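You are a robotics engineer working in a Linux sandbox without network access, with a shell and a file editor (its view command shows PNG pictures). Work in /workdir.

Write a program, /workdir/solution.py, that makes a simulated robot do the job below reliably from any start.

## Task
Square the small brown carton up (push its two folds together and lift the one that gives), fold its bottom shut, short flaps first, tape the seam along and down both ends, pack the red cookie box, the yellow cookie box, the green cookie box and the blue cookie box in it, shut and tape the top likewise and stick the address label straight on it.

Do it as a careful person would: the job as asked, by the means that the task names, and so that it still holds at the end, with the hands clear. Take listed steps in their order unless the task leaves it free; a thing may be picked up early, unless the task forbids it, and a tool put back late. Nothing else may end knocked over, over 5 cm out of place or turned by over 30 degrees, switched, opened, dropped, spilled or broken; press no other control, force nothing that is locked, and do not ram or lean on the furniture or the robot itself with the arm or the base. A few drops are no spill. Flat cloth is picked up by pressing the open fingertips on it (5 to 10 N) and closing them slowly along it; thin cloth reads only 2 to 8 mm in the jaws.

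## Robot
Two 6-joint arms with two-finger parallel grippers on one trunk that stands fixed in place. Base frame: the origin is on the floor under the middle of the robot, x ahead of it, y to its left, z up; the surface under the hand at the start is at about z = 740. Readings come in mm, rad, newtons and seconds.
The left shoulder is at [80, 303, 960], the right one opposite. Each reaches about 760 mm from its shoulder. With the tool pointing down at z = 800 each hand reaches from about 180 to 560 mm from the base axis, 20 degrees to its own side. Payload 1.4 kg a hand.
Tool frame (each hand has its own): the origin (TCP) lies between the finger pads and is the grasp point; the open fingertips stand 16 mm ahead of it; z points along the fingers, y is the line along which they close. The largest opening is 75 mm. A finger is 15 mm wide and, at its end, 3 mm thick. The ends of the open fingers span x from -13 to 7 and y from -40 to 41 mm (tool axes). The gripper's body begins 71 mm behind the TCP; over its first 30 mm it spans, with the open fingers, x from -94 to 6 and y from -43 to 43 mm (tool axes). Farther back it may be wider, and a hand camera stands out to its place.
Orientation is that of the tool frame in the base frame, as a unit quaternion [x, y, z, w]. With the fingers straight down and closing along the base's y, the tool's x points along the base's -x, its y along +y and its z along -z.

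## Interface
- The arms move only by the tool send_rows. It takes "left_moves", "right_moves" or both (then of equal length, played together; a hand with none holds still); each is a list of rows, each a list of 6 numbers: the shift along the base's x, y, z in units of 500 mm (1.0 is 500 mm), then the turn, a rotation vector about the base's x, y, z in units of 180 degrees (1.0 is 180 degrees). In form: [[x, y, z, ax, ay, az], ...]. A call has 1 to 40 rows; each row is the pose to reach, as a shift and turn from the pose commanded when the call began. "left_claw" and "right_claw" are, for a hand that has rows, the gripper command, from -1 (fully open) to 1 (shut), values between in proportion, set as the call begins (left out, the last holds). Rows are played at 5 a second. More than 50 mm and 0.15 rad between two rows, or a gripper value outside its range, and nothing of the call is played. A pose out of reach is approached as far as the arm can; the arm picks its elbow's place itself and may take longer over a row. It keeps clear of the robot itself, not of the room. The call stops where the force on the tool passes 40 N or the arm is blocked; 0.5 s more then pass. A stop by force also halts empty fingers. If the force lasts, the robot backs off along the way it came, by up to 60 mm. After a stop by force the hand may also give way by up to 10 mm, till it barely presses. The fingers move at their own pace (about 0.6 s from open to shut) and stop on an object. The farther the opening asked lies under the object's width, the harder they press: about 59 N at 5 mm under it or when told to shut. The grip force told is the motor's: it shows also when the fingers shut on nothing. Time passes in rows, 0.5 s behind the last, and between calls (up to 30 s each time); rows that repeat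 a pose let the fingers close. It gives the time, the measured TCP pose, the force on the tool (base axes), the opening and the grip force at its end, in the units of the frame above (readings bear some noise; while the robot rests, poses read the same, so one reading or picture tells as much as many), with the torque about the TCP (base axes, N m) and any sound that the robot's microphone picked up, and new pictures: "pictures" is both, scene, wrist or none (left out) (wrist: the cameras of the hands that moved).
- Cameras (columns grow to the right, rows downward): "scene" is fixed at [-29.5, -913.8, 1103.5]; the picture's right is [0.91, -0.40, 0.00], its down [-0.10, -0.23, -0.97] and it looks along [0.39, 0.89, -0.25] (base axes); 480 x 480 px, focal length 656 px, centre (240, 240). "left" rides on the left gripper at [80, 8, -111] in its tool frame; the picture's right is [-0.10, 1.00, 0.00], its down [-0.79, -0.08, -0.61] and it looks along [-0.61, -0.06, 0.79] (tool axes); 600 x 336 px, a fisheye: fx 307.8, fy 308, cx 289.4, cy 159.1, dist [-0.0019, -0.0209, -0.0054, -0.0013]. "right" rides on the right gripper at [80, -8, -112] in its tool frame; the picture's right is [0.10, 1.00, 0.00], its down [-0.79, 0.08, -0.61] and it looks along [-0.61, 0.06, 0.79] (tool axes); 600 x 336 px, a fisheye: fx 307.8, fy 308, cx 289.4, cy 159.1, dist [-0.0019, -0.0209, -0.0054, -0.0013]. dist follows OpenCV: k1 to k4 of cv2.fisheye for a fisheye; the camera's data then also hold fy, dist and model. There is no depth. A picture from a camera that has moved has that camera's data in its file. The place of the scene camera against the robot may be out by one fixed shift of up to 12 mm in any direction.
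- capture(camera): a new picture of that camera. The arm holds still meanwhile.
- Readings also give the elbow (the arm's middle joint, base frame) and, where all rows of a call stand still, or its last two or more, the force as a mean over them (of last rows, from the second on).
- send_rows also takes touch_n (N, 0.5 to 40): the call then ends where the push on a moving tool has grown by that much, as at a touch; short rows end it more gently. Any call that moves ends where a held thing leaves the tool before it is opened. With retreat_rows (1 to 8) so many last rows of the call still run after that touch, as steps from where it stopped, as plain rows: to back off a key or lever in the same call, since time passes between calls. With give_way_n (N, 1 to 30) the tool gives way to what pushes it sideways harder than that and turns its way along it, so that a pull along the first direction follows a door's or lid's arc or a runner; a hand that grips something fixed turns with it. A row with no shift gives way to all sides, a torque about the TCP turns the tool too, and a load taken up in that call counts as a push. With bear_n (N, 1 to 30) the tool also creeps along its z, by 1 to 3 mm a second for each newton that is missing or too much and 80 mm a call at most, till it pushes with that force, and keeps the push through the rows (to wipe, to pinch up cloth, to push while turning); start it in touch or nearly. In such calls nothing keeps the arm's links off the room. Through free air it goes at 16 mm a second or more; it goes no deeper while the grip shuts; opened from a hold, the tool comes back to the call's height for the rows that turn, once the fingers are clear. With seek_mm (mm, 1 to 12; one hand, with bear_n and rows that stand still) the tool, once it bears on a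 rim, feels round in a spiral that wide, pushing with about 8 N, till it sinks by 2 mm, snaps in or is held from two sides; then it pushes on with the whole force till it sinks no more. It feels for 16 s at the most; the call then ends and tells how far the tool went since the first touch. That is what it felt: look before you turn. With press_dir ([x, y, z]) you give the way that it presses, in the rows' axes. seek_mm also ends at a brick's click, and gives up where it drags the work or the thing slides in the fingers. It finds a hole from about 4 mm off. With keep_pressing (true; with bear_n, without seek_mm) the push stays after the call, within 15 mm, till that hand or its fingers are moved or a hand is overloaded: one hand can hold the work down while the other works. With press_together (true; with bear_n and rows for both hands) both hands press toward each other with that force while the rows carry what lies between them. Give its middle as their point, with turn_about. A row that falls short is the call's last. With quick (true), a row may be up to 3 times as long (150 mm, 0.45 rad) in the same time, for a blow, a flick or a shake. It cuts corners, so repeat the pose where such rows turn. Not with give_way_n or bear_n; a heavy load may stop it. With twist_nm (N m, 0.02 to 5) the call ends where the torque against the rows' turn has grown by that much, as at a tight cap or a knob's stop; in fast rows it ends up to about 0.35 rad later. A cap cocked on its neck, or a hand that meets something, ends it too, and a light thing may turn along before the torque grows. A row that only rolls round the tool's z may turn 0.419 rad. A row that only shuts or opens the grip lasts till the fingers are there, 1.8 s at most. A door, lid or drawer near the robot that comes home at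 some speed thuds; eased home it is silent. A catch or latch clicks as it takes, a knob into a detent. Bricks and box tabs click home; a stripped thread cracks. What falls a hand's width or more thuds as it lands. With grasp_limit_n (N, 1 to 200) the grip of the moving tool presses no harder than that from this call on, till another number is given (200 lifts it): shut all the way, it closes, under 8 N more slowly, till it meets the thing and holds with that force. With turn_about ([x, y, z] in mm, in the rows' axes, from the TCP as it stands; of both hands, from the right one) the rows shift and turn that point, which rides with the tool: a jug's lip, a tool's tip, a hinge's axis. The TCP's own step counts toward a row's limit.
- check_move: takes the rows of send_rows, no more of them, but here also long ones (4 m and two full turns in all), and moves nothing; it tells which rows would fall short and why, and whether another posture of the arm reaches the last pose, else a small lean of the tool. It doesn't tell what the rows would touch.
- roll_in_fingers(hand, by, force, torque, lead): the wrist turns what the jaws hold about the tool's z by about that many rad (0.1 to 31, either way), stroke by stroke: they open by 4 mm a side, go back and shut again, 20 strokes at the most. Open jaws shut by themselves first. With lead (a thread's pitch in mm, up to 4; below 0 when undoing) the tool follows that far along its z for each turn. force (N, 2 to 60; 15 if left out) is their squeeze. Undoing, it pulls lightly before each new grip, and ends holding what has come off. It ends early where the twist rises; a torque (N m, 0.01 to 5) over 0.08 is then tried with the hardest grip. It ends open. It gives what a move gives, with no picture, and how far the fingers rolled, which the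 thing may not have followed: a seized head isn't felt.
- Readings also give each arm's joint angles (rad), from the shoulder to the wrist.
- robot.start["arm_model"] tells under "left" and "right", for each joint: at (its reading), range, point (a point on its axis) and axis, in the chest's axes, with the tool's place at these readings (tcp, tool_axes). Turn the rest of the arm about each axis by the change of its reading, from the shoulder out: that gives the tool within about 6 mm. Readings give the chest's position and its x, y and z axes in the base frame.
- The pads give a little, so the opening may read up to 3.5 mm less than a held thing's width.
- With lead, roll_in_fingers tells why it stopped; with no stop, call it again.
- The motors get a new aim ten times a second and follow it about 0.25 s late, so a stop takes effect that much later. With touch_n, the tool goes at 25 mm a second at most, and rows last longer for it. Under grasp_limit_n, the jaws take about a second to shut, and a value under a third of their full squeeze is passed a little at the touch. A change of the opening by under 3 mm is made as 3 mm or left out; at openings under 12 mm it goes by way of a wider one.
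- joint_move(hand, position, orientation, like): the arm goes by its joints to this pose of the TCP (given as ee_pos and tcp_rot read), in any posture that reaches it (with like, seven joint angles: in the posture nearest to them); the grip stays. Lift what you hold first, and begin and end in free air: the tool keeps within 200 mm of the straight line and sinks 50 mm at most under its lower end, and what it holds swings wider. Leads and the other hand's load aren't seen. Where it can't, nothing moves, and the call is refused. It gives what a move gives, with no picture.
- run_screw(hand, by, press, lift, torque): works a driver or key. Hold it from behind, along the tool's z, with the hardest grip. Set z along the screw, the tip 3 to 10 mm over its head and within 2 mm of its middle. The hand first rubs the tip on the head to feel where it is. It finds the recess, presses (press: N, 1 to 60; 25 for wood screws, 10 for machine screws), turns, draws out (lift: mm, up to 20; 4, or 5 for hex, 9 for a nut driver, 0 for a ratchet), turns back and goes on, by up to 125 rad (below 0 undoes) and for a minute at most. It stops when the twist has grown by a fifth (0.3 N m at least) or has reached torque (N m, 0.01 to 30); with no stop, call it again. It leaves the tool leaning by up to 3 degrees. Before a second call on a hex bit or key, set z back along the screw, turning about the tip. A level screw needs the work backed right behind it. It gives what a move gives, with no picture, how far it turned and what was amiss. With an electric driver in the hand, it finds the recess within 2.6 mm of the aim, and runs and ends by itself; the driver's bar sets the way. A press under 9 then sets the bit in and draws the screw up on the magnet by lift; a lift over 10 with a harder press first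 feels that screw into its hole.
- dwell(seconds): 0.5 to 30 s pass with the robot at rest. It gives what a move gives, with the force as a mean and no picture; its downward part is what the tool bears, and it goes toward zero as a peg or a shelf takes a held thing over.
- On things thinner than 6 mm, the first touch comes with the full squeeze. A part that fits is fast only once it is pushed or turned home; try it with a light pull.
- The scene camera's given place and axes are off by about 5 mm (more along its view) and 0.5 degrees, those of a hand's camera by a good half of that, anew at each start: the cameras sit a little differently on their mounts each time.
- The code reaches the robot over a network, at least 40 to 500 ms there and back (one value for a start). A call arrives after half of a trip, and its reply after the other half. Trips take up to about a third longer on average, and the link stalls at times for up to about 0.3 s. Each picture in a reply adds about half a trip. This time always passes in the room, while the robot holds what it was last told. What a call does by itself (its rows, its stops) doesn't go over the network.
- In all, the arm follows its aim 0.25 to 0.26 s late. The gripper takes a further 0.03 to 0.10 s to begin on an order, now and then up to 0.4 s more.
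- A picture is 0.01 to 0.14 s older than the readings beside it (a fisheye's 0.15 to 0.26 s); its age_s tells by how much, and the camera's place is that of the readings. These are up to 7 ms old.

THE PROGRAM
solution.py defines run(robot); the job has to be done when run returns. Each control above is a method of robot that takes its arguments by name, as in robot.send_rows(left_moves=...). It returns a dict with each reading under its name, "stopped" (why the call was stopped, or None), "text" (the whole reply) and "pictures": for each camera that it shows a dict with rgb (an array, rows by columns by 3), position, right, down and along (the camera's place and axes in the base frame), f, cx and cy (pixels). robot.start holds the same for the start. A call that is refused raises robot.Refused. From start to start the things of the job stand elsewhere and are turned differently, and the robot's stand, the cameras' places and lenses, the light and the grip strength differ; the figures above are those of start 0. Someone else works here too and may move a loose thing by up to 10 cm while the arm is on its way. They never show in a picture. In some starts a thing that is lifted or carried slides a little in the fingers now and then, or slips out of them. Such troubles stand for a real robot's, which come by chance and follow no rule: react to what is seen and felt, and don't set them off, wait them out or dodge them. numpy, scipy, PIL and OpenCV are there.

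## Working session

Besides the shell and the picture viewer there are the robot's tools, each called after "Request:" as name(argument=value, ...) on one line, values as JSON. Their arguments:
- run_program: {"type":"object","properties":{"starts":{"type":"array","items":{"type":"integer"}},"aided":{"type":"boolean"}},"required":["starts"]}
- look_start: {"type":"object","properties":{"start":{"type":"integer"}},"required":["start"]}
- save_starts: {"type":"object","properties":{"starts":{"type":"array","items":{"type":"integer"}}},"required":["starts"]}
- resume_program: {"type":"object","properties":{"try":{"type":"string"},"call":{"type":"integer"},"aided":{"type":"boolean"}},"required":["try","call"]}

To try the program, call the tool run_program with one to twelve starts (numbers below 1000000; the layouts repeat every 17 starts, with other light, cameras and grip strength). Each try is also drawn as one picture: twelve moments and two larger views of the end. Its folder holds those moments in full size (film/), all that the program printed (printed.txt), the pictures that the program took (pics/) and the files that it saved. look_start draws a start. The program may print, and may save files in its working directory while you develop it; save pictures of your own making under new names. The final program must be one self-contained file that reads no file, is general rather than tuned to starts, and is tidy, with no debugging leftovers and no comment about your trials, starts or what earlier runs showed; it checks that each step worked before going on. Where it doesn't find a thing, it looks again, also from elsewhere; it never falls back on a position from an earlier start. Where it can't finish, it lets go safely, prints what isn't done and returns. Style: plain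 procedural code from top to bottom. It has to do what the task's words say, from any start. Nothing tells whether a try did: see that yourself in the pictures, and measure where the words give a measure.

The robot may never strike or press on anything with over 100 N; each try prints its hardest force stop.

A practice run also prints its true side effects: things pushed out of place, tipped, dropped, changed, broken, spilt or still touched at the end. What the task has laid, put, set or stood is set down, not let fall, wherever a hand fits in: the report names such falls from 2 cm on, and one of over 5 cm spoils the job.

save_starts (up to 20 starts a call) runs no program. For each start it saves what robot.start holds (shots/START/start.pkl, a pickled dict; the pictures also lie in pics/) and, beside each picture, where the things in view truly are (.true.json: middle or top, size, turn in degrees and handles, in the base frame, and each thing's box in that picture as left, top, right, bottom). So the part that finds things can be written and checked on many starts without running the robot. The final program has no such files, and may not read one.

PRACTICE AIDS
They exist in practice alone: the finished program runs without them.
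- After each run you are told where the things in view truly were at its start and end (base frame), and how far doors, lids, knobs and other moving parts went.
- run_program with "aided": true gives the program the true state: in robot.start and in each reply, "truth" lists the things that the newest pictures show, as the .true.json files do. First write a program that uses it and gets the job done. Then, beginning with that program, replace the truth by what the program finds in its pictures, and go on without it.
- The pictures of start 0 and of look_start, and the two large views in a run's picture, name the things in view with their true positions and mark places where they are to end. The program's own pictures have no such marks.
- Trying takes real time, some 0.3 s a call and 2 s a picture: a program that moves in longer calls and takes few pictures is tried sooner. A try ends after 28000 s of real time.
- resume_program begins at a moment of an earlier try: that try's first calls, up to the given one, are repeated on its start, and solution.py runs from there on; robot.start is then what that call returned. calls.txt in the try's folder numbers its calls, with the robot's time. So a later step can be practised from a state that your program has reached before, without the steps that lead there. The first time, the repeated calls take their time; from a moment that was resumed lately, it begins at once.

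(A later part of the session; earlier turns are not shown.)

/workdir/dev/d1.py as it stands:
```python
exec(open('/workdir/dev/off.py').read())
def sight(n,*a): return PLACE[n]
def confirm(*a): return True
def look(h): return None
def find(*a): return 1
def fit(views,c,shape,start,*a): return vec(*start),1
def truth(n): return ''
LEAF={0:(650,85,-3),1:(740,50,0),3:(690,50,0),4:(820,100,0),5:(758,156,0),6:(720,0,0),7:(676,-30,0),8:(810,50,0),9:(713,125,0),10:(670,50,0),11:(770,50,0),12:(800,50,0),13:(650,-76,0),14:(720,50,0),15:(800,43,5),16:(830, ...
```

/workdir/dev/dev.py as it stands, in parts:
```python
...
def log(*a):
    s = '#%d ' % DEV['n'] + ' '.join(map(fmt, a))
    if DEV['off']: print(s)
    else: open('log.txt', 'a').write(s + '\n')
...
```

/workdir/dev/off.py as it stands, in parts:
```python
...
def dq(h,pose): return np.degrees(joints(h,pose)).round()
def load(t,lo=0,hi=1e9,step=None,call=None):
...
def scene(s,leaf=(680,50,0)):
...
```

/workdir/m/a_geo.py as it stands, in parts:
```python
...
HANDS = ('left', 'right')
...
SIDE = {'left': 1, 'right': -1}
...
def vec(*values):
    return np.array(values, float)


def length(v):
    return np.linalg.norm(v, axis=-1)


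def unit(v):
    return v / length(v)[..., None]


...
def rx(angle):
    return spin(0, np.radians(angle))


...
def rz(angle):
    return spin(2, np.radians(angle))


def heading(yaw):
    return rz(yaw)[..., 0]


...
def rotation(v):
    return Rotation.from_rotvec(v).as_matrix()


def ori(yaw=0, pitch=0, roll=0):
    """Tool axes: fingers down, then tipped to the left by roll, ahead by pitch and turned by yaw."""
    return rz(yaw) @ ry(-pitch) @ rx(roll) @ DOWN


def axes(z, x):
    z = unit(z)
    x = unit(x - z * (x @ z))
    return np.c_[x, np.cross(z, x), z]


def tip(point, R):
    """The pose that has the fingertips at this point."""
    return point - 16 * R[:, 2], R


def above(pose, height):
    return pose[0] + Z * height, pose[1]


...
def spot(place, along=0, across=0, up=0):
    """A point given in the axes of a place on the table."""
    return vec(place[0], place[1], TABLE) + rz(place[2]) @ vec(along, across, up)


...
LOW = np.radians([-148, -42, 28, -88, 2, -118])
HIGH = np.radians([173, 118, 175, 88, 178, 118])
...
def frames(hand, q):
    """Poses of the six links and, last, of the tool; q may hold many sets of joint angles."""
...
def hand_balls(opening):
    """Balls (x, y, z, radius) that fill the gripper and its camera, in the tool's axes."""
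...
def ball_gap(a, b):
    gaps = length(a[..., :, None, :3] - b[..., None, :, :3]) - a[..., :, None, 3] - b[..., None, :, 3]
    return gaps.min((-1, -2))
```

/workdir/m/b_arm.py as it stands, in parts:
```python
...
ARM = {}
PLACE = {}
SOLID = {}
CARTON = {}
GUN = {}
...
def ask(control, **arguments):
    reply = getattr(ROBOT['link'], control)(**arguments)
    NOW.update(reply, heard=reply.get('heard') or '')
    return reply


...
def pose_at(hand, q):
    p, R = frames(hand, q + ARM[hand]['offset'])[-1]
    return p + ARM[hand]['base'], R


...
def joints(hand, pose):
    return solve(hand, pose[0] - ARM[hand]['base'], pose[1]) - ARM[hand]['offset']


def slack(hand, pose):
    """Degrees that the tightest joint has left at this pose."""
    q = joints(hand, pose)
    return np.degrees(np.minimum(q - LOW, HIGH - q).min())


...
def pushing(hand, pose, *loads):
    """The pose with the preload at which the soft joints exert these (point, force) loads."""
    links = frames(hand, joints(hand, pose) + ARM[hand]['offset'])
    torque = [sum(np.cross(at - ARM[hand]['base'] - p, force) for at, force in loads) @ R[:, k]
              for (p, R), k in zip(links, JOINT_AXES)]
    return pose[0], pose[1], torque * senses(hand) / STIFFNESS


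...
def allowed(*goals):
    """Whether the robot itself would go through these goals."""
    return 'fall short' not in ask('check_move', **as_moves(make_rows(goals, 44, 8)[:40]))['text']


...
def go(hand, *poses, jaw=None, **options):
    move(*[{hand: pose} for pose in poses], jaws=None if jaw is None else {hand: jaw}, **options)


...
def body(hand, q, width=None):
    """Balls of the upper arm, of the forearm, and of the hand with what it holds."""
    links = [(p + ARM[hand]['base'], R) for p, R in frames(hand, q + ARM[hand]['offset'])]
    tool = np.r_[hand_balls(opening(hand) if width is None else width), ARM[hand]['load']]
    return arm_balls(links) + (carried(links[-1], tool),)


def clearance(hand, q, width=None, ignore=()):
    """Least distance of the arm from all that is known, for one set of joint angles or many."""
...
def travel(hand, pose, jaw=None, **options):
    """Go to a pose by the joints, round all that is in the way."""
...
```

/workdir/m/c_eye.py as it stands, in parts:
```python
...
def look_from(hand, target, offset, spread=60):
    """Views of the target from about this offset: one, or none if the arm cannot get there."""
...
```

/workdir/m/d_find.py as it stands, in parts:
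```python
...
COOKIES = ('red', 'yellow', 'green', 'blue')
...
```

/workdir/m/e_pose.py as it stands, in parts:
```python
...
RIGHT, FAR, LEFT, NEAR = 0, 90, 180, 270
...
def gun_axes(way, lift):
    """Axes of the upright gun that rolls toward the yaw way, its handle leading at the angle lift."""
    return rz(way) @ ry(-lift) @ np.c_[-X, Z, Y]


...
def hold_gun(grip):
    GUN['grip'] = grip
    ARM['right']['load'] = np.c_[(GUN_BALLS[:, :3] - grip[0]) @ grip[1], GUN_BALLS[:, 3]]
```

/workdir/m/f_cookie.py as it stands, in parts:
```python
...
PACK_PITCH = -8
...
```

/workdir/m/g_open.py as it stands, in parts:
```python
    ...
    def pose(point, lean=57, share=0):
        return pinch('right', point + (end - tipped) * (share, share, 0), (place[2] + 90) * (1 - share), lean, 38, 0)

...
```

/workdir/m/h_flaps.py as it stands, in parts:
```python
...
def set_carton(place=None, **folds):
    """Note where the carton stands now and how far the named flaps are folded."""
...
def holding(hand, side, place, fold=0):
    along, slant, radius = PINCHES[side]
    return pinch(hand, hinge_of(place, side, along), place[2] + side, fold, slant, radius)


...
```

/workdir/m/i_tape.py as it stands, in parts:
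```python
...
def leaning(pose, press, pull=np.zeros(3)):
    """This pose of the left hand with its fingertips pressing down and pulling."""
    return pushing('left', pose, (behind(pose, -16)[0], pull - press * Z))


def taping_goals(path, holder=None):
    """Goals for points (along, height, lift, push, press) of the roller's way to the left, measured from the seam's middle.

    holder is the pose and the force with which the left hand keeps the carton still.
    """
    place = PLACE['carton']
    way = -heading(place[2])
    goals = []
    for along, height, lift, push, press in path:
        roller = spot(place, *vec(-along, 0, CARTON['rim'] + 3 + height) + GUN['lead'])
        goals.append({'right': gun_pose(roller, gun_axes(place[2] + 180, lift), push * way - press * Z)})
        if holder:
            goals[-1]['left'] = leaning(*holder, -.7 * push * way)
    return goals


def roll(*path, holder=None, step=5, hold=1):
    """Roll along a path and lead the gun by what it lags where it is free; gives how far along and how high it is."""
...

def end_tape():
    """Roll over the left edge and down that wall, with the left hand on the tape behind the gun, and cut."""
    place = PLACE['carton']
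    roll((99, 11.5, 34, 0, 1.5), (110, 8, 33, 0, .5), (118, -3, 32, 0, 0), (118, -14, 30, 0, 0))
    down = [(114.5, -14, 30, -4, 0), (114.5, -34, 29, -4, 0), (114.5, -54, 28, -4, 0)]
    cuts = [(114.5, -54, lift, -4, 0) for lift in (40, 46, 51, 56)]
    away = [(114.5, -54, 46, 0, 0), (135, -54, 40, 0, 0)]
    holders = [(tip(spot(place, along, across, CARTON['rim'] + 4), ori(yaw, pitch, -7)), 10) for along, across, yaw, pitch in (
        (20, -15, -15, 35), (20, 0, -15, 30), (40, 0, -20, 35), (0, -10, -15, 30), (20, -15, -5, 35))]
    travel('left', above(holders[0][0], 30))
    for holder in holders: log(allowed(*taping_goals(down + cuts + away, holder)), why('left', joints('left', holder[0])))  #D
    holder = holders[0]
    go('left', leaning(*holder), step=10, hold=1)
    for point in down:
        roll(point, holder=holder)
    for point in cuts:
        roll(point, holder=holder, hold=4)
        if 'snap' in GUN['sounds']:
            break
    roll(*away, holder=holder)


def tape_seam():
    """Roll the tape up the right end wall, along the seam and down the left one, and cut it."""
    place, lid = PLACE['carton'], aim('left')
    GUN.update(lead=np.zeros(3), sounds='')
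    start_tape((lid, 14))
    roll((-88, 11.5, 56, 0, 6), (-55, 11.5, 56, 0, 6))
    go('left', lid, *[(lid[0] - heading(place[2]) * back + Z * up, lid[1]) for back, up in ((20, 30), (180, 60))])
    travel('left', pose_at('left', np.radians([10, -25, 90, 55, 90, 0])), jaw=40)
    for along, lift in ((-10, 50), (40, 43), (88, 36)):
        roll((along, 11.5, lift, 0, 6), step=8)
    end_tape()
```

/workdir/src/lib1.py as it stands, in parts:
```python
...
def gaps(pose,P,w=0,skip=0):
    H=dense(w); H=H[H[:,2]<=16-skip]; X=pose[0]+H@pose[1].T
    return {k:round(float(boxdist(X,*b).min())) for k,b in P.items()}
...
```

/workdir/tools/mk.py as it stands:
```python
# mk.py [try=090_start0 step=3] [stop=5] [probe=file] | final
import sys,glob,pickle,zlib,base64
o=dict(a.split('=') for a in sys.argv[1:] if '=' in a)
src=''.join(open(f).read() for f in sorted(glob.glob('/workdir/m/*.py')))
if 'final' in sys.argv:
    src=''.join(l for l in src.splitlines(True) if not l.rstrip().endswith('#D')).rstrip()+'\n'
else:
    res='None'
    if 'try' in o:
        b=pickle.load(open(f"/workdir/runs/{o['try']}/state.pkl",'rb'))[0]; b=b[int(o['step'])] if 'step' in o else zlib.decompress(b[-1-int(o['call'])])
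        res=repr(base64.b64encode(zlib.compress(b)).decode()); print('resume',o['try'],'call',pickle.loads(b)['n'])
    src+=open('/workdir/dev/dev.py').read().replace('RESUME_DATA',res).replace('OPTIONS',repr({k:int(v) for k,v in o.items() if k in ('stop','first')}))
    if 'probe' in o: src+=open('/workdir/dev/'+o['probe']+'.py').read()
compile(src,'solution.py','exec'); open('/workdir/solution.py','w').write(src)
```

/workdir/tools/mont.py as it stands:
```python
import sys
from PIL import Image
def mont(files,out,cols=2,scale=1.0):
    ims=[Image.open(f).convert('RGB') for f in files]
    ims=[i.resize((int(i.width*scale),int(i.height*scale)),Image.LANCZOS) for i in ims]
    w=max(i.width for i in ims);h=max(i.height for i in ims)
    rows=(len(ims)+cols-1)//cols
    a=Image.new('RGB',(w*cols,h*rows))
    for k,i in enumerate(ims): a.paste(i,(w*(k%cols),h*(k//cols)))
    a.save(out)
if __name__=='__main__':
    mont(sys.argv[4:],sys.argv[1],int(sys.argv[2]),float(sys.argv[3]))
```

Request:
resume_program(try="102_start0", call=197)

```text
start 0: the program ran to its end; ended at 427 s after 600 calls; force stops 0; side effects: tape gun is still touched; picture: runs/103_start0/film.png
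truly, at the start (base frame, mm): small brown carton middle [350.0, 84.0, 741.0], turned -99.0 degrees; red cookie box middle [305.0, 311.0, 759.0], turned -77.0 degrees; small brown carton inside top [306.0, 91.0, 818.0], turned -99.0 degrees; yellow cookie box middle [413.0, 425.0, 759.0], turned -144.0 degrees; green cookie box middle [437.0, 292.0, 759.0], turned -54.0 degrees; blue cookie box middle [534.0, 454.0, 759.0], turned 179.0 degrees; address label middle [371.0, -434.0, 815.0], turned -90.0 degrees; small brown carton back bottom flap middle [239.0, -50.0, 750.0], turned to 0.0 degrees (shut 90.0, open 0.0); small brown carton back wall middle [326.0, -64.0, 750.0], turned to 178.0 degrees (shut 90.0, open 0.0); small brown carton right wall middle [322.0, -89.0, 744.0], turned to 2.0 degrees (shut 90.0, open 0.0); small brown carton front bottom flap middle [263.0, 98.0, 741.0], turned to 0.0 degrees (shut 90.0, open 0.0); small brown carton left bottom flap middle [271.0, 122.0, 748.0], turned to 0.0 degrees (shut 90.0, open 0.0); small brown carton left wall middle [354.0, 108.0, 748.0], turned to 2.0 degrees (shut 90.0, open 0.0); small brown carton back top flap middle [413.0, -78.0, 750.0], turned to 0.0 degrees (shut 90.0, open 0.0); small brown carton right top flap middle [405.0, -103.0, 744.0], turned to -0.0 degrees (shut 90.0, open 0.0); small brown carton front top flap middle [437.0, 70.0, 741.0], turned to 0.0 degrees (shut 90.0, open 0.0)
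truly, at the end (base frame, mm): small brown carton middle [342.0, -7.0, 865.0], turned -90.0 degrees; red cookie box middle [305.0, 311.0, 759.0], turned -77.0 degrees; small brown carton inside top [419.0, -6.0, 910.0], turned -90.0 degrees; yellow cookie box middle [413.0, 425.0, 759.0], turned -144.0 degrees; green cookie box middle [340.0, 487.0, 759.0], turned 20.0 degrees; blue cookie box middle [534.0, 454.0, 759.0], turned 179.0 degrees; address label middle [371.0, -434.0, 815.0], turned -90.0 degrees; red tape gun middle [429.0, 159.0, 1053.0], turned -89.0 degrees; small brown carton left bottom flap middle [417.0, 55.0, 912.0], turned to 90.0 degrees (shut 90.0, open 0.0); small brown carton left wall middle [418.0, 93.0, 865.0], turned to 88.3 degrees (shut 90.0, open 0.0); small brown carton front bottom flap middle [380.0, -7.0, 915.0], turned to 90.3 degrees (shut 90.0, open 0.0); small brown carton back bottom flap middle [457.0, -10.0, 915.0], turned to 90.2 degrees (shut 90.0, open 0.0); small brown carton back wall middle [495.0, -10.0, 865.0], turned to 91.7 degrees (shut 90.0, open 0.0); small brown carton left top flap middle [418.0, 93.0, 781.0], turned to 0.0 degrees (shut 90.0, open 0.0); small brown carton right bottom flap middle [420.0, -72.0, 912.0], turned to 90.0 degrees (shut 90.0, open 0.0); carton leaflet middle [651.0, 85.0, 873.0], turned -93.0 degrees
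truly, parts that move: small brown carton back bottom flap turns from 90 (shut) to 0 (open) degrees: 0 at the start, 0 to 90.3 on the way, 90.2 at the end; small brown carton back wall turns from 90 (shut) to 0 (open) degrees: 178 at the start, 91.7 to 178 on the way, 91.7 at the end; small brown carton right wall turns from 90 (shut) to 0 (open) degrees: 2 at the start, 2 to 88.3 on the way, 88.3 at the end; small brown carton front bottom flap turns from 90 (shut) to 0 (open) degrees: 0 at the start, 0 to 90.3 on the way, 90.3 at the end; small brown carton left bottom flap turns from 90 (shut) to 0 (open) degrees: 0 at the start, 0 to 90 on the way, 90 at the end; small brown carton left wall turns from 90 (shut) to 0 (open) degrees: 2 at the start, 2 to 88.3 on the way, 88.3 at the end; small brown carton back top flap turns from 90 (shut) to 0 (open) degrees: 0 at the start, 0 to 2.1 on the way, 1.6 at the end; small brown carton right top flap turns from 90 (shut) to 0 (open) degrees: -0 at the start, -0 to -0 on the way, -0 at the end
OK to 7 # 197
```

```bash
cd /workdir && cat > /tmp/a.py <<'E'
exec(open('/workdir/dev/d1.py').read())
from collections import Counter
D=pickle.load(open('/workdir/runs/103_start0/cm.pkl','rb'))
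C=Counter(); B=[]
for QL,qr,ql,t in D:
    m=re.findall(r'(\w+) hand would fall short: rows? (\d+).*?\(row \d+: ([^;]*);',t)
    if not m: C['ok']+=1; continue
    h,r,why_=min(m,key=lambda x:int(x[1])); r=int(r)
    C[h,why_,r>10]+=1
    if r>10 and 'other arm' in why_: B.append(((QL[r-1]+QL[r-2])/2,qr,r))
print(C)
pickle.dump(B,open('/tmp/B.pkl','wb'))
names=['U']*5+['E']+['F']*4+['W4','W4b','W5']+['fin']*(len(hand_balls(30))-20)+['plate']*12+['cyl']*4+['x','rod','rod','cam']
G={}
for ql,qr,r in B:
    a,b=np.concatenate(body('left',ql,40)),np.concatenate(body('right',qr,22))[:len(names)]
    g=length(a[:,None,:3]-b[None,:,:3])-a[:,None,3]-b[None,:,3]; i,j=np.unravel_index(g.argmin(),g.shape)
    G.setdefault((names[i],names[j]),[]).append(g.min())
for k,v in G.items(): print(k,len(v),np.percentile(v,(0,10,50,90,100)))
print(np.percentile([b[2] for b in B],(10,30,50,70,90)))
E
tools/o
```

```text
Counter({('left', 'the arm would meet the other arm', False): 322, ('left', 'the arm would meet the other arm', True): 262, 'ok': 9, ('right', 'the arm would meet the other arm', False): 7})
('F', 'F') 16 [-1.2  0.7  9.1 26.9 40.6]
('U', 'W4b') 47 [-9.2 -5.6  0.3  8.1 23.6]
('U', 'W5') 119 [-8.1 -2.1  2.8  9.8 27.8]
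('E', 'W5') 11 [-12.   -4.4   5.6  10.6  13.3]
('cam', 'cam') 20 [-35.6 -17.6  -6.9   4.8   6.8]
('plate', 'cam') 1 [14.9 14.9 14.9 14.9 14.9]
('cam', 'plate') 1 [1.9 1.9 1.9 1.9 1.9]
('U', 'F') 17 [-5.9 -3.9  1.6 19.1 20.6]
('cyl', 'cam') 5 [ 0.4  1.5 10.2 13.5 14.6]
('F', 'W5') 3 [5.  5.1 5.7 9.  9.8]
('W4', 'F') 5 [15.2 21.6 43.2 43.9 44. ]
('U', 'W4') 1 [2.2 2.2 2.2 2.2 2.2]
('cyl', 'F') 2 [34.  34.5 36.7 38.9 39.4]
('rod', 'cam') 3 [-16.4 -15.   -9.7  -3.3  -1.7]
('cam', 'E') 2 [26.5 27.  28.9 30.8 31.3]
('cam', 'rod') 3 [-17.5 -17.3 -16.1  -5.1  -2.4]
('F', 'W4b') 1 [6.8 6.8 6.8 6.8 6.8]
('cam', 'fin') 1 [-22.8 -22.8 -22.8 -22.8 -22.8]
('W4', 'cam') 1 [8.2 8.2 8.2 8.2 8.2]
('W4', 'plate') 1 [7.8 7.8 7.8 7.8 7.8]
('F', 'fin') 1 [12.6 12.6 12.6 12.6 12.6]
('cam', 'F') 1 [1.1 1.1 1.1 1.1 1.1]
[16. 22. 26. 31. 35.]
```

```bash
cd /workdir && cat > /tmp/a.py <<'E'
exec(open('/workdir/dev/d1.py').read())
from scipy.optimize import differential_evolution
from multiprocessing import Pool
scene(0)
for n in COOKIES+('flat','gun','leaflet','label','wall'): SOLID.pop(n)
GUN['lead']=np.zeros(3); CARTON.update(folds=[90]*4)
nf=len(hand_balls(30))
def terms(v,rim,corner):
    p,x,y,yaw,al,ac,ly,lp,lr,e=v
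    CARTON['rim']=rim; hold_gun((vec(-40,-18,0),ori(180,p))); PLACE['carton']=vec(x,y,yaw)
    H=(tip(spot(PLACE['carton'],al,ac,rim+4),ori(ly,lp,lr)),9)
    G=taping_goals([(114.5,-14,e+2,-4,0),(114.5,-54,e,-4,0),(114.5,-54,53,-4,0)]+[(110,8,36,0,0)]*corner,H)
    ql=joints('left',G[0]['left'])+G[0]['left'][2]; a=np.concatenate(body('left',ql,40)); gaps=[]
    for g in G:
        qr=joints('right',g['right'])+g['right'][2]; b=np.concatenate(body('right',qr,22))
        d=length(a[:,None,:3]-b[None,:,:3])-a[:,None,3]-b[None,:,3]-5
        d[:,5:10]-=8; d[6:,5:10]-=17
        gaps.append(d.min())
    sl=np.degrees(np.minimum(ql-LOW,HIGH-ql).min()); sl=min(sl,slack('left',H[0]))
    st=slack('right',taping_goals([(-130,-52,77,0,0)])[0]['right'])
    c=clearance('right',joints('right',G[1]['right']),22,('arm','table'))+15
    w=G[1]['right']; w=w[0]-166.3*w[1][:,2]-44*w[1][:,0]
    re_=516-length(frames('right',joints('right',G[1]['right']))[3][0]-frames('right',joints('right',G[1]['right']))[1][0])
    return min(gaps),sl,st,c,re_
def f(v,rim,corner): return -min(vec(*terms(v,rim,corner))/(12,5,5,14,14))
def job(k):
    rim,corner,xm=k
    r=differential_evolution(f,[(-10,18),(400,xm),(-170,40),(-100,-70),(-30,85),(-55,55),(-70,30),(10,60),(-25,25),(29,31)],args=(rim,corner),popsize=8,maxiter=70,seed=0,polish=False,tol=0)
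    return k,round(-r.fun,2),r.x.round(),vec(*terms(r.x,rim,corner)).round()
for r in Pool(8).map(job,[(rim,c,xm) for rim in (175,103) for c in (0,1) for xm in (425,450)]): print(*r)
E
nproc; time tools/o
```

```text
2
(175, 0, 425) 1.42 [ 14. 419.  -5. -91.  44.  -1.  -8.  31. -12.  31.] [17. 44.  7. 80. 22.]
(175, 0, 450) 1.44 [ 14. 445.  -4. -88.  51. -24.  -2.  26. -15.  30.] [17. 39.  9. 86. 24.]
(175, 1, 425) 0.67 [ 15. 424.  19. -89.  48.  -6.   1.  31. -22.  30.] [ 8. 55.  4. 75. 10.]
(175, 1, 450) 0.65 [ 16. 448.  30. -85.  57. -19.  -2.  32. -21.  31.] [ 9. 54.  5. 79.  9.]
(103, 0, 425) 1.51 [  5. 423.  -7. -86.  47. -38. -15.  22. -12.  30.] [18. 48.  8. 29. 22.]
(103, 0, 450) 1.63 [  5. 447.  -3. -83.  48. -45. -15.  23. -14.  30.] [20. 49.  9. 35. 24.]
(103, 1, 425) 0.71 [  5. 407. -22. -92.  39. -20. -23.  26. -12.  31.] [ 9. 53.  4. 39. 13.]
(103, 1, 450) 0.67 [  7. 440.  19. -83.  33. -31. -17.  32.  -3.  31.] [ 8. 59.  4. 29. 12.]
real	1m39.625s
user	3m17.605s
sys	0m0.106s
```

```bash
cd /workdir && cat > dev/p.py <<'E'
def probe():
    set_carton((420,-6,-88))
    roll((99, 11.5, 38, 0, 1.5), (110, 8, 38, 0, .5))
    roll((116, -3, 36, 0, 0), (112, -12, 34, 0, 0))
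    GUN['lead'][0]=0
    roll((100, -32, 31, -.5, 0))
    roll((88, -54, 29, -.5, 0))
    ask('capture',camera='scene')
    for k,lift in enumerate((40, 46, 52, 58, 64)):
        roll((86-2*k, -54, lift, -.5, 0), hold=3)
        if 'snap' in GUN['sounds']: break
    if 'snap' in GUN['sounds']:
        roll((130,-50,50,0,0),(120,60,60,0,0),(-100,60,70,0,0),step=20)
    set_carton((420,-35,-88))
    look_from('left', spot(PLACE['carton'],-100,0,140), vec(-60,200,-20))
E
python3 tools/mk.py try=102_start0 call=197 first=7 probe=p
```

```text
resume 102_start0 call 197
```

Request:
resume_program(try="102_start0", call=197, aided=true)

```text
start 0: the program ran to its end; ended at 414 s after 12 calls; force stops 0; side effects: tape gun is still touched; picture: runs/104_start0/film.png
truly, at the start (base frame, mm): small brown carton middle [350.0, 84.0, 741.0], turned -99.0 degrees; red cookie box middle [305.0, 311.0, 759.0], turned -77.0 degrees; small brown carton inside top [306.0, 91.0, 818.0], turned -99.0 degrees; yellow cookie box middle [413.0, 425.0, 759.0], turned -144.0 degrees; green cookie box middle [437.0, 292.0, 759.0], turned -54.0 degrees; blue cookie box middle [534.0, 454.0, 759.0], turned 179.0 degrees; address label middle [371.0, -434.0, 815.0], turned -90.0 degrees; small brown carton back bottom flap middle [239.0, -50.0, 750.0], turned to 0.0 degrees (shut 90.0, open 0.0); small brown carton back wall middle [326.0, -64.0, 750.0], turned to 178.0 degrees (shut 90.0, open 0.0); small brown carton right wall middle [322.0, -89.0, 744.0], turned to 2.0 degrees (shut 90.0, open 0.0); small brown carton front bottom flap middle [263.0, 98.0, 741.0], turned to 0.0 degrees (shut 90.0, open 0.0); small brown carton left bottom flap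 middle [271.0, 122.0, 748.0], turned to 0.0 degrees (shut 90.0, open 0.0); small brown carton left wall middle [354.0, 108.0, 748.0], turned to 2.0 degrees (shut 90.0, open 0.0); small brown carton back top flap middle [413.0, -78.0, 750.0], turned to 0.0 degrees (shut 90.0, open 0.0); small brown carton right top flap middle [405.0, -103.0, 744.0], turned to -0.0 degrees (shut 90.0, open 0.0); small brown carton front top flap middle [437.0, 70.0, 741.0], turned to 0.0 degrees (shut 90.0, open 0.0)
truly, at the end (base frame, mm): small brown carton middle [341.0, -55.0, 865.0], turned -87.0 degrees; red cookie box middle [305.0, 311.0, 759.0], turned -77.0 degrees; small brown carton inside top [417.0, -51.0, 910.0], turned -87.0 degrees; yellow cookie box middle [413.0, 425.0, 759.0], turned -144.0 degrees; green cookie box middle [340.0, 487.0, 759.0], turned 20.0 degrees; blue cookie box middle [534.0, 454.0, 759.0], turned 179.0 degrees; address label middle [371.0, -434.0, 815.0], turned -90.0 degrees; red tape gun middle [417.0, 86.0, 1018.0], turned -80.0 degrees; small brown carton left wall middle [412.0, 48.0, 865.0], turned to 88.3 degrees (shut 90.0, open 0.0); small brown carton left top flap middle [412.0, 48.0, 781.0], turned to 0.0 degrees (shut 90.0, open 0.0); small brown carton left bottom flap middle [413.0, 10.0, 912.0], turned to 90.0 degrees (shut 90.0, open 0.0); small brown carton front bottom flap middle [379.0, -53.0, 915.0], turned to 90.3 degrees (shut 90.0, open 0.0); small brown carton back bottom flap middle [456.0, -53.0, 915.0], turned to 90.3 degrees (shut 90.0, open 0.0); small brown carton back wall middle [494.0, -51.0, 865.0], turned to 91.7 degrees (shut 90.0, open 0.0); carton leaflet middle [651.0, 85.0, 873.0], turned -93.0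 degrees; small brown carton back top flap middle [493.0, -51.0, 778.0], turned to 1.3 degrees (shut 90.0, open 0.0)
truly, parts that move: small brown carton back bottom flap turns from 90 (shut) to 0 (open) degrees: 0 at the start, 0 to 90.3 on the way, 90.3 at the end; small brown carton back wall turns from 90 (shut) to 0 (open) degrees: 178 at the start, 91.7 to 178 on the way, 91.7 at the end; small brown carton right wall turns from 90 (shut) to 0 (open) degrees: 2 at the start, 2 to 2 on the way, 2 at the end; small brown carton front bottom flap turns from 90 (shut) to 0 (open) degrees: 0 at the start, 0 to 90.3 on the way, 90.3 at the end; small brown carton left bottom flap turns from 90 (shut) to 0 (open) degrees: 0 at the start, 0 to 90 on the way, 90 at the end; small brown carton left wall turns from 90 (shut) to 0 (open) degrees: 2 at the start, 2 to 88.3 on the way, 88.3 at the end; small brown carton back top flap turns from 90 (shut) to 0 (open) degrees: 0 at the start, 0 to 1.3 on the way, 1.3 at the end; small brown carton right top flap turns from 90 (shut) to 0 (open) degrees: -0 at the start, -0 to -0 on the way, -0 at the end
OK to 7 # 197
```

```bash
cd /workdir && tools/l 104_start0 197 230; ls runs/104_start0/pics
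```

```text
#198 !  heard: rip
#198 (110, 8, 38, 0, 0.5) rol [110 0 12] e38 ln-1 y2 g [0 0 -2] F [-1 -4 -4] c [418 -8] -90
#199 (112, -12, 34, 0, 0) rol [115 1 -9] e35 ln-0 y1 g [1 0 -3] F [-2 -3 -4] c [418 -10] -90
#200 (100, -32, 31, -0.5, 0) rol [113 -1 -28] e32 ln-1 y0 g [-1 -1 0] F [-1 1 -3] c [417 -15] -89
#201 (88, -54, 29, -0.5, 0) rol [113 -5 -54] e30 ln-1 y-1 g [-1 -1 -1] F [0 0 -3] c [416 -21] -88
#203 (86, -54, 40, -0.5, 0) rol [114 -5 -61] e39 ln-0 y-0 g [-1 0 -1] F [1 3 -6] c [416 -23] -88
#204 (84, -54, 46, -0.5, 0) rol [114 -5 -56] e46 ln-0 y-0 g [-2 0 -1] F [0 2 -4] c [416 -24] -88
#205 (82, -54, 52, -0.5, 0) rol [117 -4 -53] e52 ln-0 y-0 g [-1 0 0] F [1 3 -5] c [416 -26] -88
#206 (80, -54, 58, -0.5, 0) rol [120 -6 -54] e58 ln-0 y-1 g [-2 0 -1] F [1 2 -4] c [416 -28] -88
#207 (78, -54, 64, -0.5, 0) rol [123 -7 -53] e64 ln-0 y-1 g [-2 1 -1] F [1 1 -4] c [416 -31] -87
241_scene.json
241_scene.png
248_left.json
248_left.png
```

```bash
cd /workdir && python3 tools/mont.py view/a.png 2 1 runs/104_start0/pics/241_scene.png runs/104_start0/pics/248_left.png
```

```text
(no output)
```

View /workdir/view/a.png

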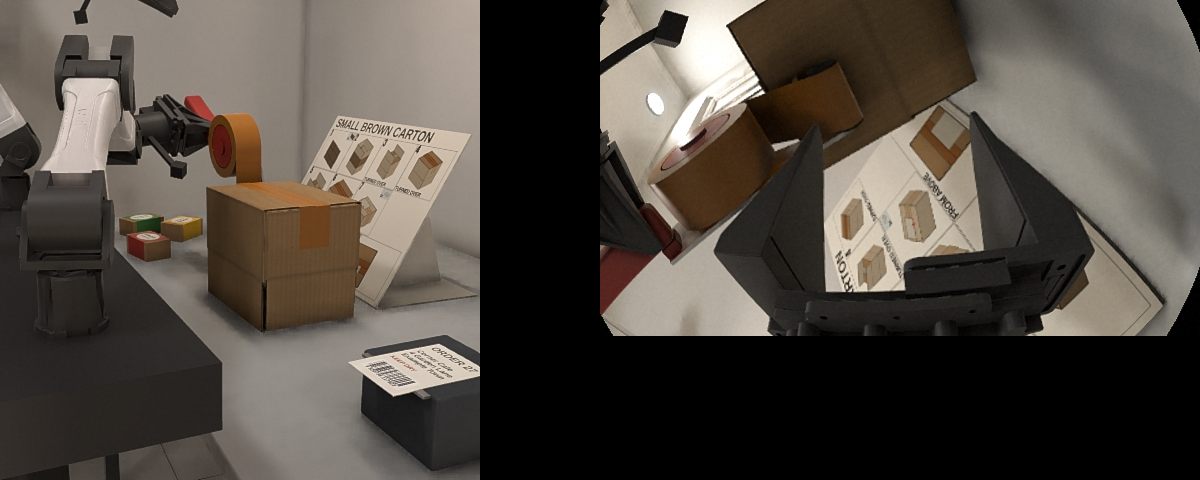

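```bash
cd /workdir && python3 - <<'E'
s=open('m/i_tape.py').read()
a=s.index('def end_tape(');b=s.index('def tape_seam(')
new='''def sent_balls(hand, pose):
    """Balls of an arm where the robot's own guard takes it to be at this pose."""
    return np.concatenate(body(hand, joints(hand, pose) + pose[2] - ARM[hand]['offset'])) - np.r_[ARM[hand]['base'], 0]


def crossing_plans(path):
    """Skews of the gun and holds on the seam behind it, those that leave most room between the crossed arms first."""
    holds = np.random.default_rng(0).uniform((10, -45, -25, 20, -15), (70, 10, 5, 38, 0), (200, 5))
    plans = []
    for GUN['skew'] in range(-6, 7, 2):
        poses = [goal['right'] for goal in taping_goals(path)]
        if min(slack('right', (pose[0] + 7 * Y, pose[1])) for pose in poses) < 2:
            continue
        right = np.array([sent_balls('right', pose) for pose in poses])
        right[:, 5:10, 3] += 20
        for along, across, *angles in holds:
            holder = tip(spot(PLACE['carton'], along, across, CARTON['rim'] + 4), ori(*angles)), 9
            gap = ball_gap(sent_balls('left', leaning(*holder)), right).min()
            plans.append((min(gap, 20 + gap / 5) - 1.5 * abs(GUN['skew']), GUN['skew'], holder))
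    GUN['skew'] = 0
    log('plans', [(round(p[0]), p[1]) for p in sorted(plans, key=lambda plan: -plan[0])[:30:6]])  #D
    return [plan[1:] for plan in sorted(plans, key=lambda plan: -plan[0])[:30:3]]


def end_tape():
    """Roll over the left edge and down that wall, with the left hand on the tape behind the gun, and cut."""
    down = [(114.5, -16, 30, -4, 0), (114.5, -35, 29, -4, 0), (114.5, -54, 28, -4, 0)]
    cuts = [(114.5, -54, lift, -4, 0) for lift in (40, 46, 51, 56)]
    away = [(114.5, -54, 46, 0, 0), (130, -54, 42, 0, 0)]
    roll((99, 11.5, 40, 0, 1.5), (110, 8, 40, 0, .5), (118, -3, 39, 0, 0), (118, -16, 37, 0, 0))
    for GUN['skew'], holder in crossing_plans(down + cuts + away):
        roll((118, -16, 30, 0, 0))
        travel('left', above(holder[0], 30), jaw=12)
        if allowed(*taping_goals(down + cuts + away, holder)):
            break
    else:
        raise RuntimeError('the left hand cannot steady the carton behind the gun')
    go('left', leaning(*holder), step=10, hold=1)
    GUN['sounds'] = ''
    for point in down:
        roll(point, holder=holder, hold=2)
    for point in cuts:
        if 'snap' not in GUN['sounds']:
            roll(point, holder=holder, hold=4)
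    roll(*away, holder=holder)
    go('left', holder[0], above(holder[0], 40))
    park_left()
    if 'snap' not in GUN['sounds']:
        raise RuntimeError('the tape was not cut')


def park_left():
    travel('left', pose_at('left', np.radians([10, -25, 90, 55, 90, 0])))


'''
s=s[:a]+new+s[b:]
s=s.replace("gun_axes(place[2] + 180, lift), push","gun_axes(place[2] + 180 + GUN['skew'], lift), push").replace("sounds='')","skew=0, sounds='')")
s=s.replace("    travel('left', pose_at('left', np.radians([10, -25, 90, 55, 90, 0])), jaw=40)\n","    park_left()\n").replace("((-10, 50), (40, 43), (88, 36))","((-10, 50), (40, 45), (88, 40))")
open('m/i_tape.py','w').write(s)
E
cat > dev/p.py <<'E'
def probe():
    GUN['skew']=0
    end_tape()
    roll((130,40,55,0,0),(-100,60,70,0,0),step=20)
    look_from('left', spot(PLACE['carton'],-100,0,140), vec(-60,200,-20))
E
python3 tools/mk.py try=102_start0 call=197 first=7 probe=p
```

```text
resume 102_start0 call 197
```

Request:
resume_program(try="102_start0", call=197, aided=true)

```text
start 0: the program ran to its end; ended at 430 s after 17 calls; force stops 0; side effects: tape gun is still touched; picture: runs/105_start0/film.png
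truly, at the start (base frame, mm): small brown carton middle [350.0, 84.0, 741.0], turned -99.0 degrees; red cookie box middle [305.0, 311.0, 759.0], turned -77.0 degrees; small brown carton inside top [306.0, 91.0, 818.0], turned -99.0 degrees; yellow cookie box middle [413.0, 425.0, 759.0], turned -144.0 degrees; green cookie box middle [437.0, 292.0, 759.0], turned -54.0 degrees; blue cookie box middle [534.0, 454.0, 759.0], turned 179.0 degrees; address label middle [371.0, -434.0, 815.0], turned -90.0 degrees; small brown carton back bottom flap middle [239.0, -50.0, 750.0], turned to 0.0 degrees (shut 90.0, open 0.0); small brown carton back wall middle [326.0, -64.0, 750.0], turned to 178.0 degrees (shut 90.0, open 0.0); small brown carton right wall middle [322.0, -89.0, 744.0], turned to 2.0 degrees (shut 90.0, open 0.0); small brown carton front bottom flap middle [263.0, 98.0, 741.0], turned to 0.0 degrees (shut 90.0, open 0.0); small brown carton left bottom flap middle [271.0, 122.0, 748.0], turned to 0.0 degrees (shut 90.0, open 0.0); small brown carton left wall middle [354.0, 108.0, 748.0], turned to 2.0 degrees (shut 90.0, open 0.0); small brown carton back top flap middle [413.0, -78.0, 750.0], turned to 0.0 degrees (shut 90.0, open 0.0); small brown carton right top flap middle [405.0, -103.0, 744.0], turned to -0.0 degrees (shut 90.0, open 0.0); small brown carton front top flap middle [437.0, 70.0, 741.0], turned to 0.0 degrees (shut 90.0, open 0.0)
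truly, at the end (base frame, mm): small brown carton middle [346.0, -11.0, 865.0], turned -89.0 degrees; red cookie box middle [305.0, 311.0, 759.0], turned -77.0 degrees; small brown carton inside top [422.0, -11.0, 910.0], turned -89.0 degrees; yellow cookie box middle [413.0, 425.0, 759.0], turned -144.0 degrees; green cookie box middle [340.0, 487.0, 759.0], turned 20.0 degrees; address label middle [371.0, -434.0, 815.0], turned -90.0 degrees; red tape gun middle [412.0, -114.0, 1133.0], turned -77.0 degrees; small brown carton left wall middle [422.0, 89.0, 865.0], turned to 88.3 degrees (shut 90.0, open 0.0); small brown carton left bottom flap middle [421.0, 51.0, 912.0], turned to 90.0 degrees (shut 90.0, open 0.0); small brown carton left top flap middle [422.0, 89.0, 781.0], turned to 0.0 degrees (shut 90.0, open 0.0); small brown carton front bottom flap middle [384.0, -11.0, 915.0], turned to 90.3 degrees (shut 90.0, open 0.0); small brown carton back bottom flap middle [461.0, -14.0, 915.0], turned to 90.2 degrees (shut 90.0, open 0.0); small brown carton back wall middle [499.0, -14.0, 865.0], turned to 91.7 degrees (shut 90.0, open 0.0); small brown carton front top flap middle [345.0, -11.0, 778.0], turned to -1.6 degrees (shut 90.0, open 0.0); small brown carton back top flap middle [498.0, -14.0, 778.0], turned to 1.3 degrees (shut 90.0, open 0.0); small brown carton right bottom flap middle [424.0, -76.0, 912.0], turned to 90.0 degrees (shut 90.0, open 0.0)
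truly, parts that move: small brown carton back bottom flap turns from 90 (shut) to 0 (open) degrees: 0 at the start, 0 to 90.3 on the way, 90.2 at the end; small brown carton back wall turns from 90 (shut) to 0 (open) degrees: 178 at the start, 91.7 to 178 on the way, 91.7 at the end; small brown carton right wall turns from 90 (shut) to 0 (open) degrees: 2 at the start, 2 to 88.3 on the way, 88.3 at the end; small brown carton front bottom flap turns from 90 (shut) to 0 (open) degrees: 0 at the start, 0 to 90.3 on the way, 90.3 at the end; small brown carton left bottom flap turns from 90 (shut) to 0 (open) degrees: 0 at the start, 0 to 90 on the way, 90 at the end; small brown carton left wall turns from 90 (shut) to 0 (open) degrees: 2 at the start, 2 to 88.3 on the way, 88.3 at the end; small brown carton back top flap turns from 90 (shut) to 0 (open) degrees: 0 at the start, 0 to 1.3 on the way, 1.3 at the end; small brown carton right top flap turns from 90 (shut) to 0 (open) degrees: -0 at the start, -0 to -0 on the way, -0 at the end
OK to 7 # 197
```

```bash
cd /workdir && tools/l 105_start0 197 230; ls runs/105_start0/pics
```

```text
#198 (118, -16, 37, 0, 0) rol [117 -6 -10] e39 ln-0 y-2 g [1 1 -3] F [-1 -4 -4] c [418 -8] -90
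#198 plans [(15, 2), (10, 4), (9, 2), (8, 4), (7, 2)]
#199 (118, -16, 30, 0, 0) rol [115 -4 -15] e31 ln-0 y-0 g [0 0 -3] F [-1 1 -4] c [418 -10] -90
#201 ? every row is in reach
#203 !  heard: rip
#203 (114.5, -16, 30, -4, 0) rol [110 -1 -23] e30 ln-0 y-0 g [-3 -1 0] F [1 8 -4] c [422 -10] -89
#204 !  heard: rip
#204 (114.5, -35, 29, -4, 0) rol [111 -1 -29] e31 ln-1 y-1 g [-2 -2 0] F [0 2 -3] c [422 -10] -89
#205 !  heard: rip
#205 (114.5, -54, 28, -4, 0) rol [110 -1 -52] e30 ln-1 y-1 g [-3 -1 0] F [0 2 -4] c [422 -10] -89
#206 (114.5, -54, 40, -4, 0) rol [111 1 -62] e40 ln-0 y0 g [-2 -2 0] F [2 6 -4] c [422 -10] -89
#207 (114.5, -54, 46, -4, 0) rol [111 0 -58] e46 ln-0 y0 g [-3 -2 0] F [1 6 -4] c [422 -10] -89
#208 !  heard: snap
#208 (114.5, -54, 51, -4, 0) rol [114 0 -57] e51 ln-0 y1 g [-1 -1 0] F [0 7 -5] c [422 -10] -89
#209 (130, -54, 42, 0, 0) rol [127 0 -45] e43 ln-0 y-0 g [1 0 -3] F [-2 -4 -4] c [422 -10] -89
#212 (-100, 60, 70, 0, 0) rol [-99 8 63] e71 ln-1 y-2 g [-1 1 0] F [1 2 -4] c [422 -12] -90
254_left.json
254_left.png
```

View /workdir/runs/105_start0/pics/254_left.png

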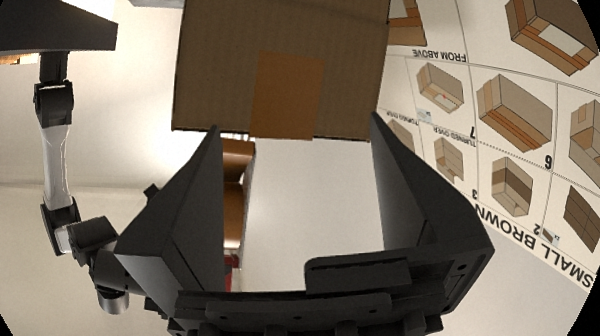

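```bash
cd /workdir; sed -n '/^def sq(/,$p' runs/087_start0/solution.py | grep -v "^STATE\|base64" | cut -c1-220 | head -40; sed -n 210,213p runs/105_start0/calls.txt | cut -c1-150
```

```text
def sq(h,c,b,half,phi,F=0,tau=40):
    g=1 if h=='left' else -1; inn=az(b-90*g); d=az(b)*np.cos(rad(phi))-Z*np.sin(rad(phi))
    R=axes(inn*np.cos(rad(tau))+d*np.sin(rad(tau)),inn); t=c-inn*(half+4)
    return bearing(h,*tip(t,R),[(t,F*inn)])
def lp(e,a,beta,ob,s=1,d=14):
    F=rz(a)@ry(beta); z=F@az(ob); R=axes(z,s*np.cross(F[:,2],z))
    return tip(e+F[:,0]*d,R)
def ls(tag=''):
    t=S['now'].get('address label'); print('#%d'%S['n'],tag,t and {k:v for k,v in t.items() if k not in ('name','box')},force('right'))
def lookat(h,c,eye,yaw):
    d=unit(c-eye); R=axes(d,-az(yaw)) if abs(d[2])>.95 else axes(d,-Z); R=R@ry(37.6); return eye-R@V(80,0,-112),R
def sq(h,c,b,half,phi,F=0,tau=18):
    g=1 if h=='left' else -1; inn=az(b-90*g); d=az(b)*np.cos(rad(phi))-Z*np.sin(rad(phi))
    R=axes(inn*np.cos(rad(tau))+d*np.sin(rad(tau)),d); t=c-inn*(half+2)
    return bearing(h,*tip(t,R),[(t,F*inn)])
def sq(h,c,b,half,phi,F=0,fw=.18,dn=.19):
    g=1 if h=='left' else -1; inn=az(b-90*g); z=unit(inn+fw*az(b)-dn*Z)
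    R=rm(-g*z*rad(phi))@axes(z,-Z); t=c-inn*(half+2)
    return bearing(h,*tip(t,R),[(t,F*inn)])
def main():
    def Q(c,a,half,phi,F=0): return {h:sq(h,c,a,half,phi,F) for h in HANDS}
    def st(phi=0,k=0):
        T=S['T']; w=V(*T['c back wall']['centre']); d=w-V(*T['c back top flap']['centre']); o=''
        print(S['n'],phi,w,round(np.degrees(np.arctan2(d[0],d[2]))),end=' | '); return w-k*unit(d)+V(0,76.5,0)
    c=st(0,20)
    jgo(**Q(c+70*Z,0,120,-60),left_claw=1,right_claw=1)
    for (p0,p1),z in zip([(-60,120),(120,-60),(120,-60),(-60,120)],(812,845,812,845)):
        seq([Q(c+60*Z,0,100,x) for x in ((p0,) if (p0,z) in ((-60,812),(120,845)) else (p1,30,p0))]); go(**Q(c,0,92,p0)); go(**Q(c,0,78,p0),step=6,hold=1); go(**Q(c,0,76,p0,8),step=3,hold=3)
        c2=V(385,0,903)
        for phi in np.linspace(p0,p1,5): go(**Q(c2,0,76,phi,8),step=12,astep=.08,hold=1,pictures='scene'); st(phi)
        c2[2]=z; go(**Q(c2,0,76,p1,8),step=8,hold=1); go(**Q(c2,0,92,p1),step=8,pictures='scene'); c=st(0,20); print()
210 418.0 s send_rows
211 421.6 s send_rows
212 426.3 s send_rows
213 429.4 s send_rows
```

```bash
cd /workdir && cat > m/j_pack.py <<'E'
# ---------------------------------------------------------------- turning the carton over and packing it

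# Fingertips along, across and above the carton's middle, and the hand's roll, on the way down to a corner.
WAY_IN = ((-25, 10, 222, 0), (-30, 18, 140, 5), (-38, 27, 90, 12), (-45, 32, 35, 17))


def squeezing(place, height, turn, half, force=0, FW=.25):
    """Both hands' shut fingers nearly level against the end walls, rolled by turn."""
    poses = {}
    for hand in HANDS:
        inward = heading(place[2]) * SIDE[hand]
        z = unit(inward + FW * heading(place[2] + 90) - .19 * Z)
        point = spot(place, up=height) - inward * half
        R = rotation(-SIDE[hand] * z * np.radians(turn)) @ axes(z, -Z)
        poses[hand] = pushing(hand, tip(point, R), (point, force * inward))
    return poses


def packing_poses(end, row):
    place = PLACE['carton'] + (0, 0, end)
    return [tip(spot(place, along, row * across, height), rz(place[2]) @ rx(row * roll) @ ori(0, PACK_PITCH))
            for along, across, height, roll in WAY_IN]


E
cat > /tmp/a.py <<'E'
exec(open('/workdir/dev/d1.py').read())
scene(0)
for n in COOKIES+('flat','gun','label','wall'): SOLID.pop(n)
CARTON.update(rim=103,folds=[0]*4)
def mg(h,P):
    q=np.array([joints(h,p)+(p[2] if len(p)>2 else 0) for p in P]+[joints(h,p) for p in P]); m=np.degrees(np.minimum(q-LOW,HIGH-q)).min(0); return m
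for fw in (.18,.25,.32):
  for pl in ((422,-6,-87),(400,0,-90)):
    G=[squeezing(pl,105,120,125,0,fw),squeezing(pl,105,120,105,8,fw)]+[squeezing(pl,163,t,105,8,fw) for t in (120,90,60,30,0,-30,-60)]+[squeezing(pl,72,-60,105,8,fw),squeezing(pl,72,-60,125,0,fw)]
    print(fw,pl,*[mg(h,[g[h] for g in G]).round() for h in HANDS])
for t,z in ((120,105),(140,105),(100,105),(-60,72),(-40,72),(-80,72)):
    g=squeezing((422,-6,-87),z,t,115)
    for h in HANDS[:1]:
        b=np.concatenate(body(h,joints(h,g[h]),0)); b=b[np.argsort(b[:,2]-b[:,3])]; b[:,2]-=b[:,3]
        print(t,h,dq(h,g[h]),b[b[:,2]<815][:,:3].round().astype(int).tolist()[:7])
import itertools
res=[]
for pl in itertools.product((350,370,390,410),(60,80,100,120),(-105,-112,-120,-128)):
    set_carton(pl); P=[p for e in (0,180) for r in (1,-1) for p in packing_poses(e,r)]
    m=mg('left',P); res.append((m.min(),pl,m.round(),round(clearance('left',np.array([joints('left',p) for p in P]),60,('carton','arm','table')).min()),round(slack('left',holding('left',LEFT,vec(*pl))))))
res.sort(key=lambda r:-r[0])
for y in (60,80,100,120):
    for r in [r for r in res if r[1][1]==y][:3]: print(*r[1:])
E
tools/o; sed -n '/^def lay_flat_straight/,/^def crack/p' m/g_open.py
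```

```text
0.18 (422, -6, -87) [147.  57.  27.  14.  14.  27.] [145.  60.  36.  44.   9.   3.]
0.18 (400, 0, -90) [146.  55.  26.  22.  11.  18.] [146.  55.  26.  22.  11.  18.]
0.25 (422, -6, -87) [147.  56.  23.   5.  17.  25.] [145.  59.  32.  28.  11.  17.]
0.25 (400, 0, -90) [146.  54.  22.   9.  14.  28.] [146.  54.  22.   9.  14.  28.]
0.32 (422, -6, -87) [147.  56.  21.  -2.  20.  20.] [145.  58.  28.  16.  14.  27.]
0.32 (400, 0, -90) [146.  53.  19.   0.  17.  25.] [146.  53.  19.   0.  17.  25.]
120 left [  1.  47. 132. -59.  21.  91.] [[441, 225, 781], [458, 202, 793], [419, 216, 794], [436, 193, 806], [399, 207, 807], [457, 225, 807], [448, 251, 812]]
140 left [  1.  50. 134. -63.  21. 111.] [[414, 220, 765], [435, 199, 773], [438, 224, 785], [399, 211, 786], [454, 201, 789], [429, 250, 790], [420, 190, 793]]
100 left [  1.  44. 132. -55.  21.  71.] [[462, 227, 804], [436, 218, 809], [412, 210, 813]]
-60 left [  7.  44. 150. -80.  26. -82.] [[448, 271, 770], [369, 195, 792], [385, 171, 804], [415, 258, 805], [347, 186, 805], [395, 157, 806], [420, 111, 807]]
-40 left [  7.  41. 148. -75.  26. -62.] [[427, 269, 747], [404, 257, 792], [363, 191, 800], [418, 111, 806], [420, 111, 807], [414, 122, 807], [384, 170, 808]]
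-80 left [   7.   49.  150.  -85.   26. -102.] [[378, 198, 787], [353, 190, 791], [328, 182, 796], [460, 269, 799], [303, 173, 800], [389, 173, 801], [398, 158, 805]]
(350, 60, -128) [127.  63.  45.   7.  78.  30.] 80 46
(370, 60, -128) [129.  67.  40.   6.  79.  31.] 98 50
(350, 60, -120) [127.  62.  43.   5.  76.  22.] 86 43
(350, 80, -128) [129.  61.  50.   9.  79.  31.] 80 45
(350, 80, -120) [129.  59.  48.   7.  77.  25.] 86 41
(370, 80, -128) [131.  64.  44.   7.  78.  29.] 98 49
(350, 100, -128) [131.  58.  51.   9.  78.  28.] 80 44
(350, 100, -120) [131.  57.  51.   9.  77.  27.] 86 40
(370, 100, -120) [133.  61.  48.   8.  78.  29.] 106 44
(350, 120, -120) [134.  56.  49.  10.  78.  30.] 86 39
(350, 120, -128) [134.  55.  48.  10.  77.  26.] 80 43
(370, 120, -120) [136.  60.  52.   9.  79.  31.] 106 44
def lay_flat_straight():
    """Clear the cookie boxes away and slide the flat carton to where both hands get at its folds."""
    goal = opening_place()
    make_room([block((410, 0, 0), (0, 0, 0), (280, 520, 100)), block(goal, (0, 0, 0), (360, 260, 100)),
               block(goal, (-220, 15, 0), (100, 130, 100))])
    for _ in range(8):
        place = sight('flat', PLACE['flat'][2] + np.arange(-60, 61, 4))
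        if length((place - goal)[:2] * (1.5, 1)) < 18 and abs(wrap(place[2] - goal[2])) < 6:
            return
        slide_flat(goal)
    raise RuntimeError('the flat carton could not be laid straight')


def lying_carton(x):
    """Boxes of the open tube; x is the place of the flat carton and the angle of its short walls."""
    lean = heading(x[2]) * np.cos(np.radians(x[3])) + Z * np.sin(np.radians(x[3]))
    ends = [(spot(x, u, 0, 3) + 75 * lean, rz(x[2]) @ ry(-x[3]), vec(75, 122, 1.5)) for u in (-176.5, 26.5)]
    return ends + [(spot(x, -75, 0, z) + up * lean, rz(x[2]), vec(100, 125, 1.5)) for z, up in ((1.5, 0), (4.5, 150))]


def crack_open(slant, most):
```

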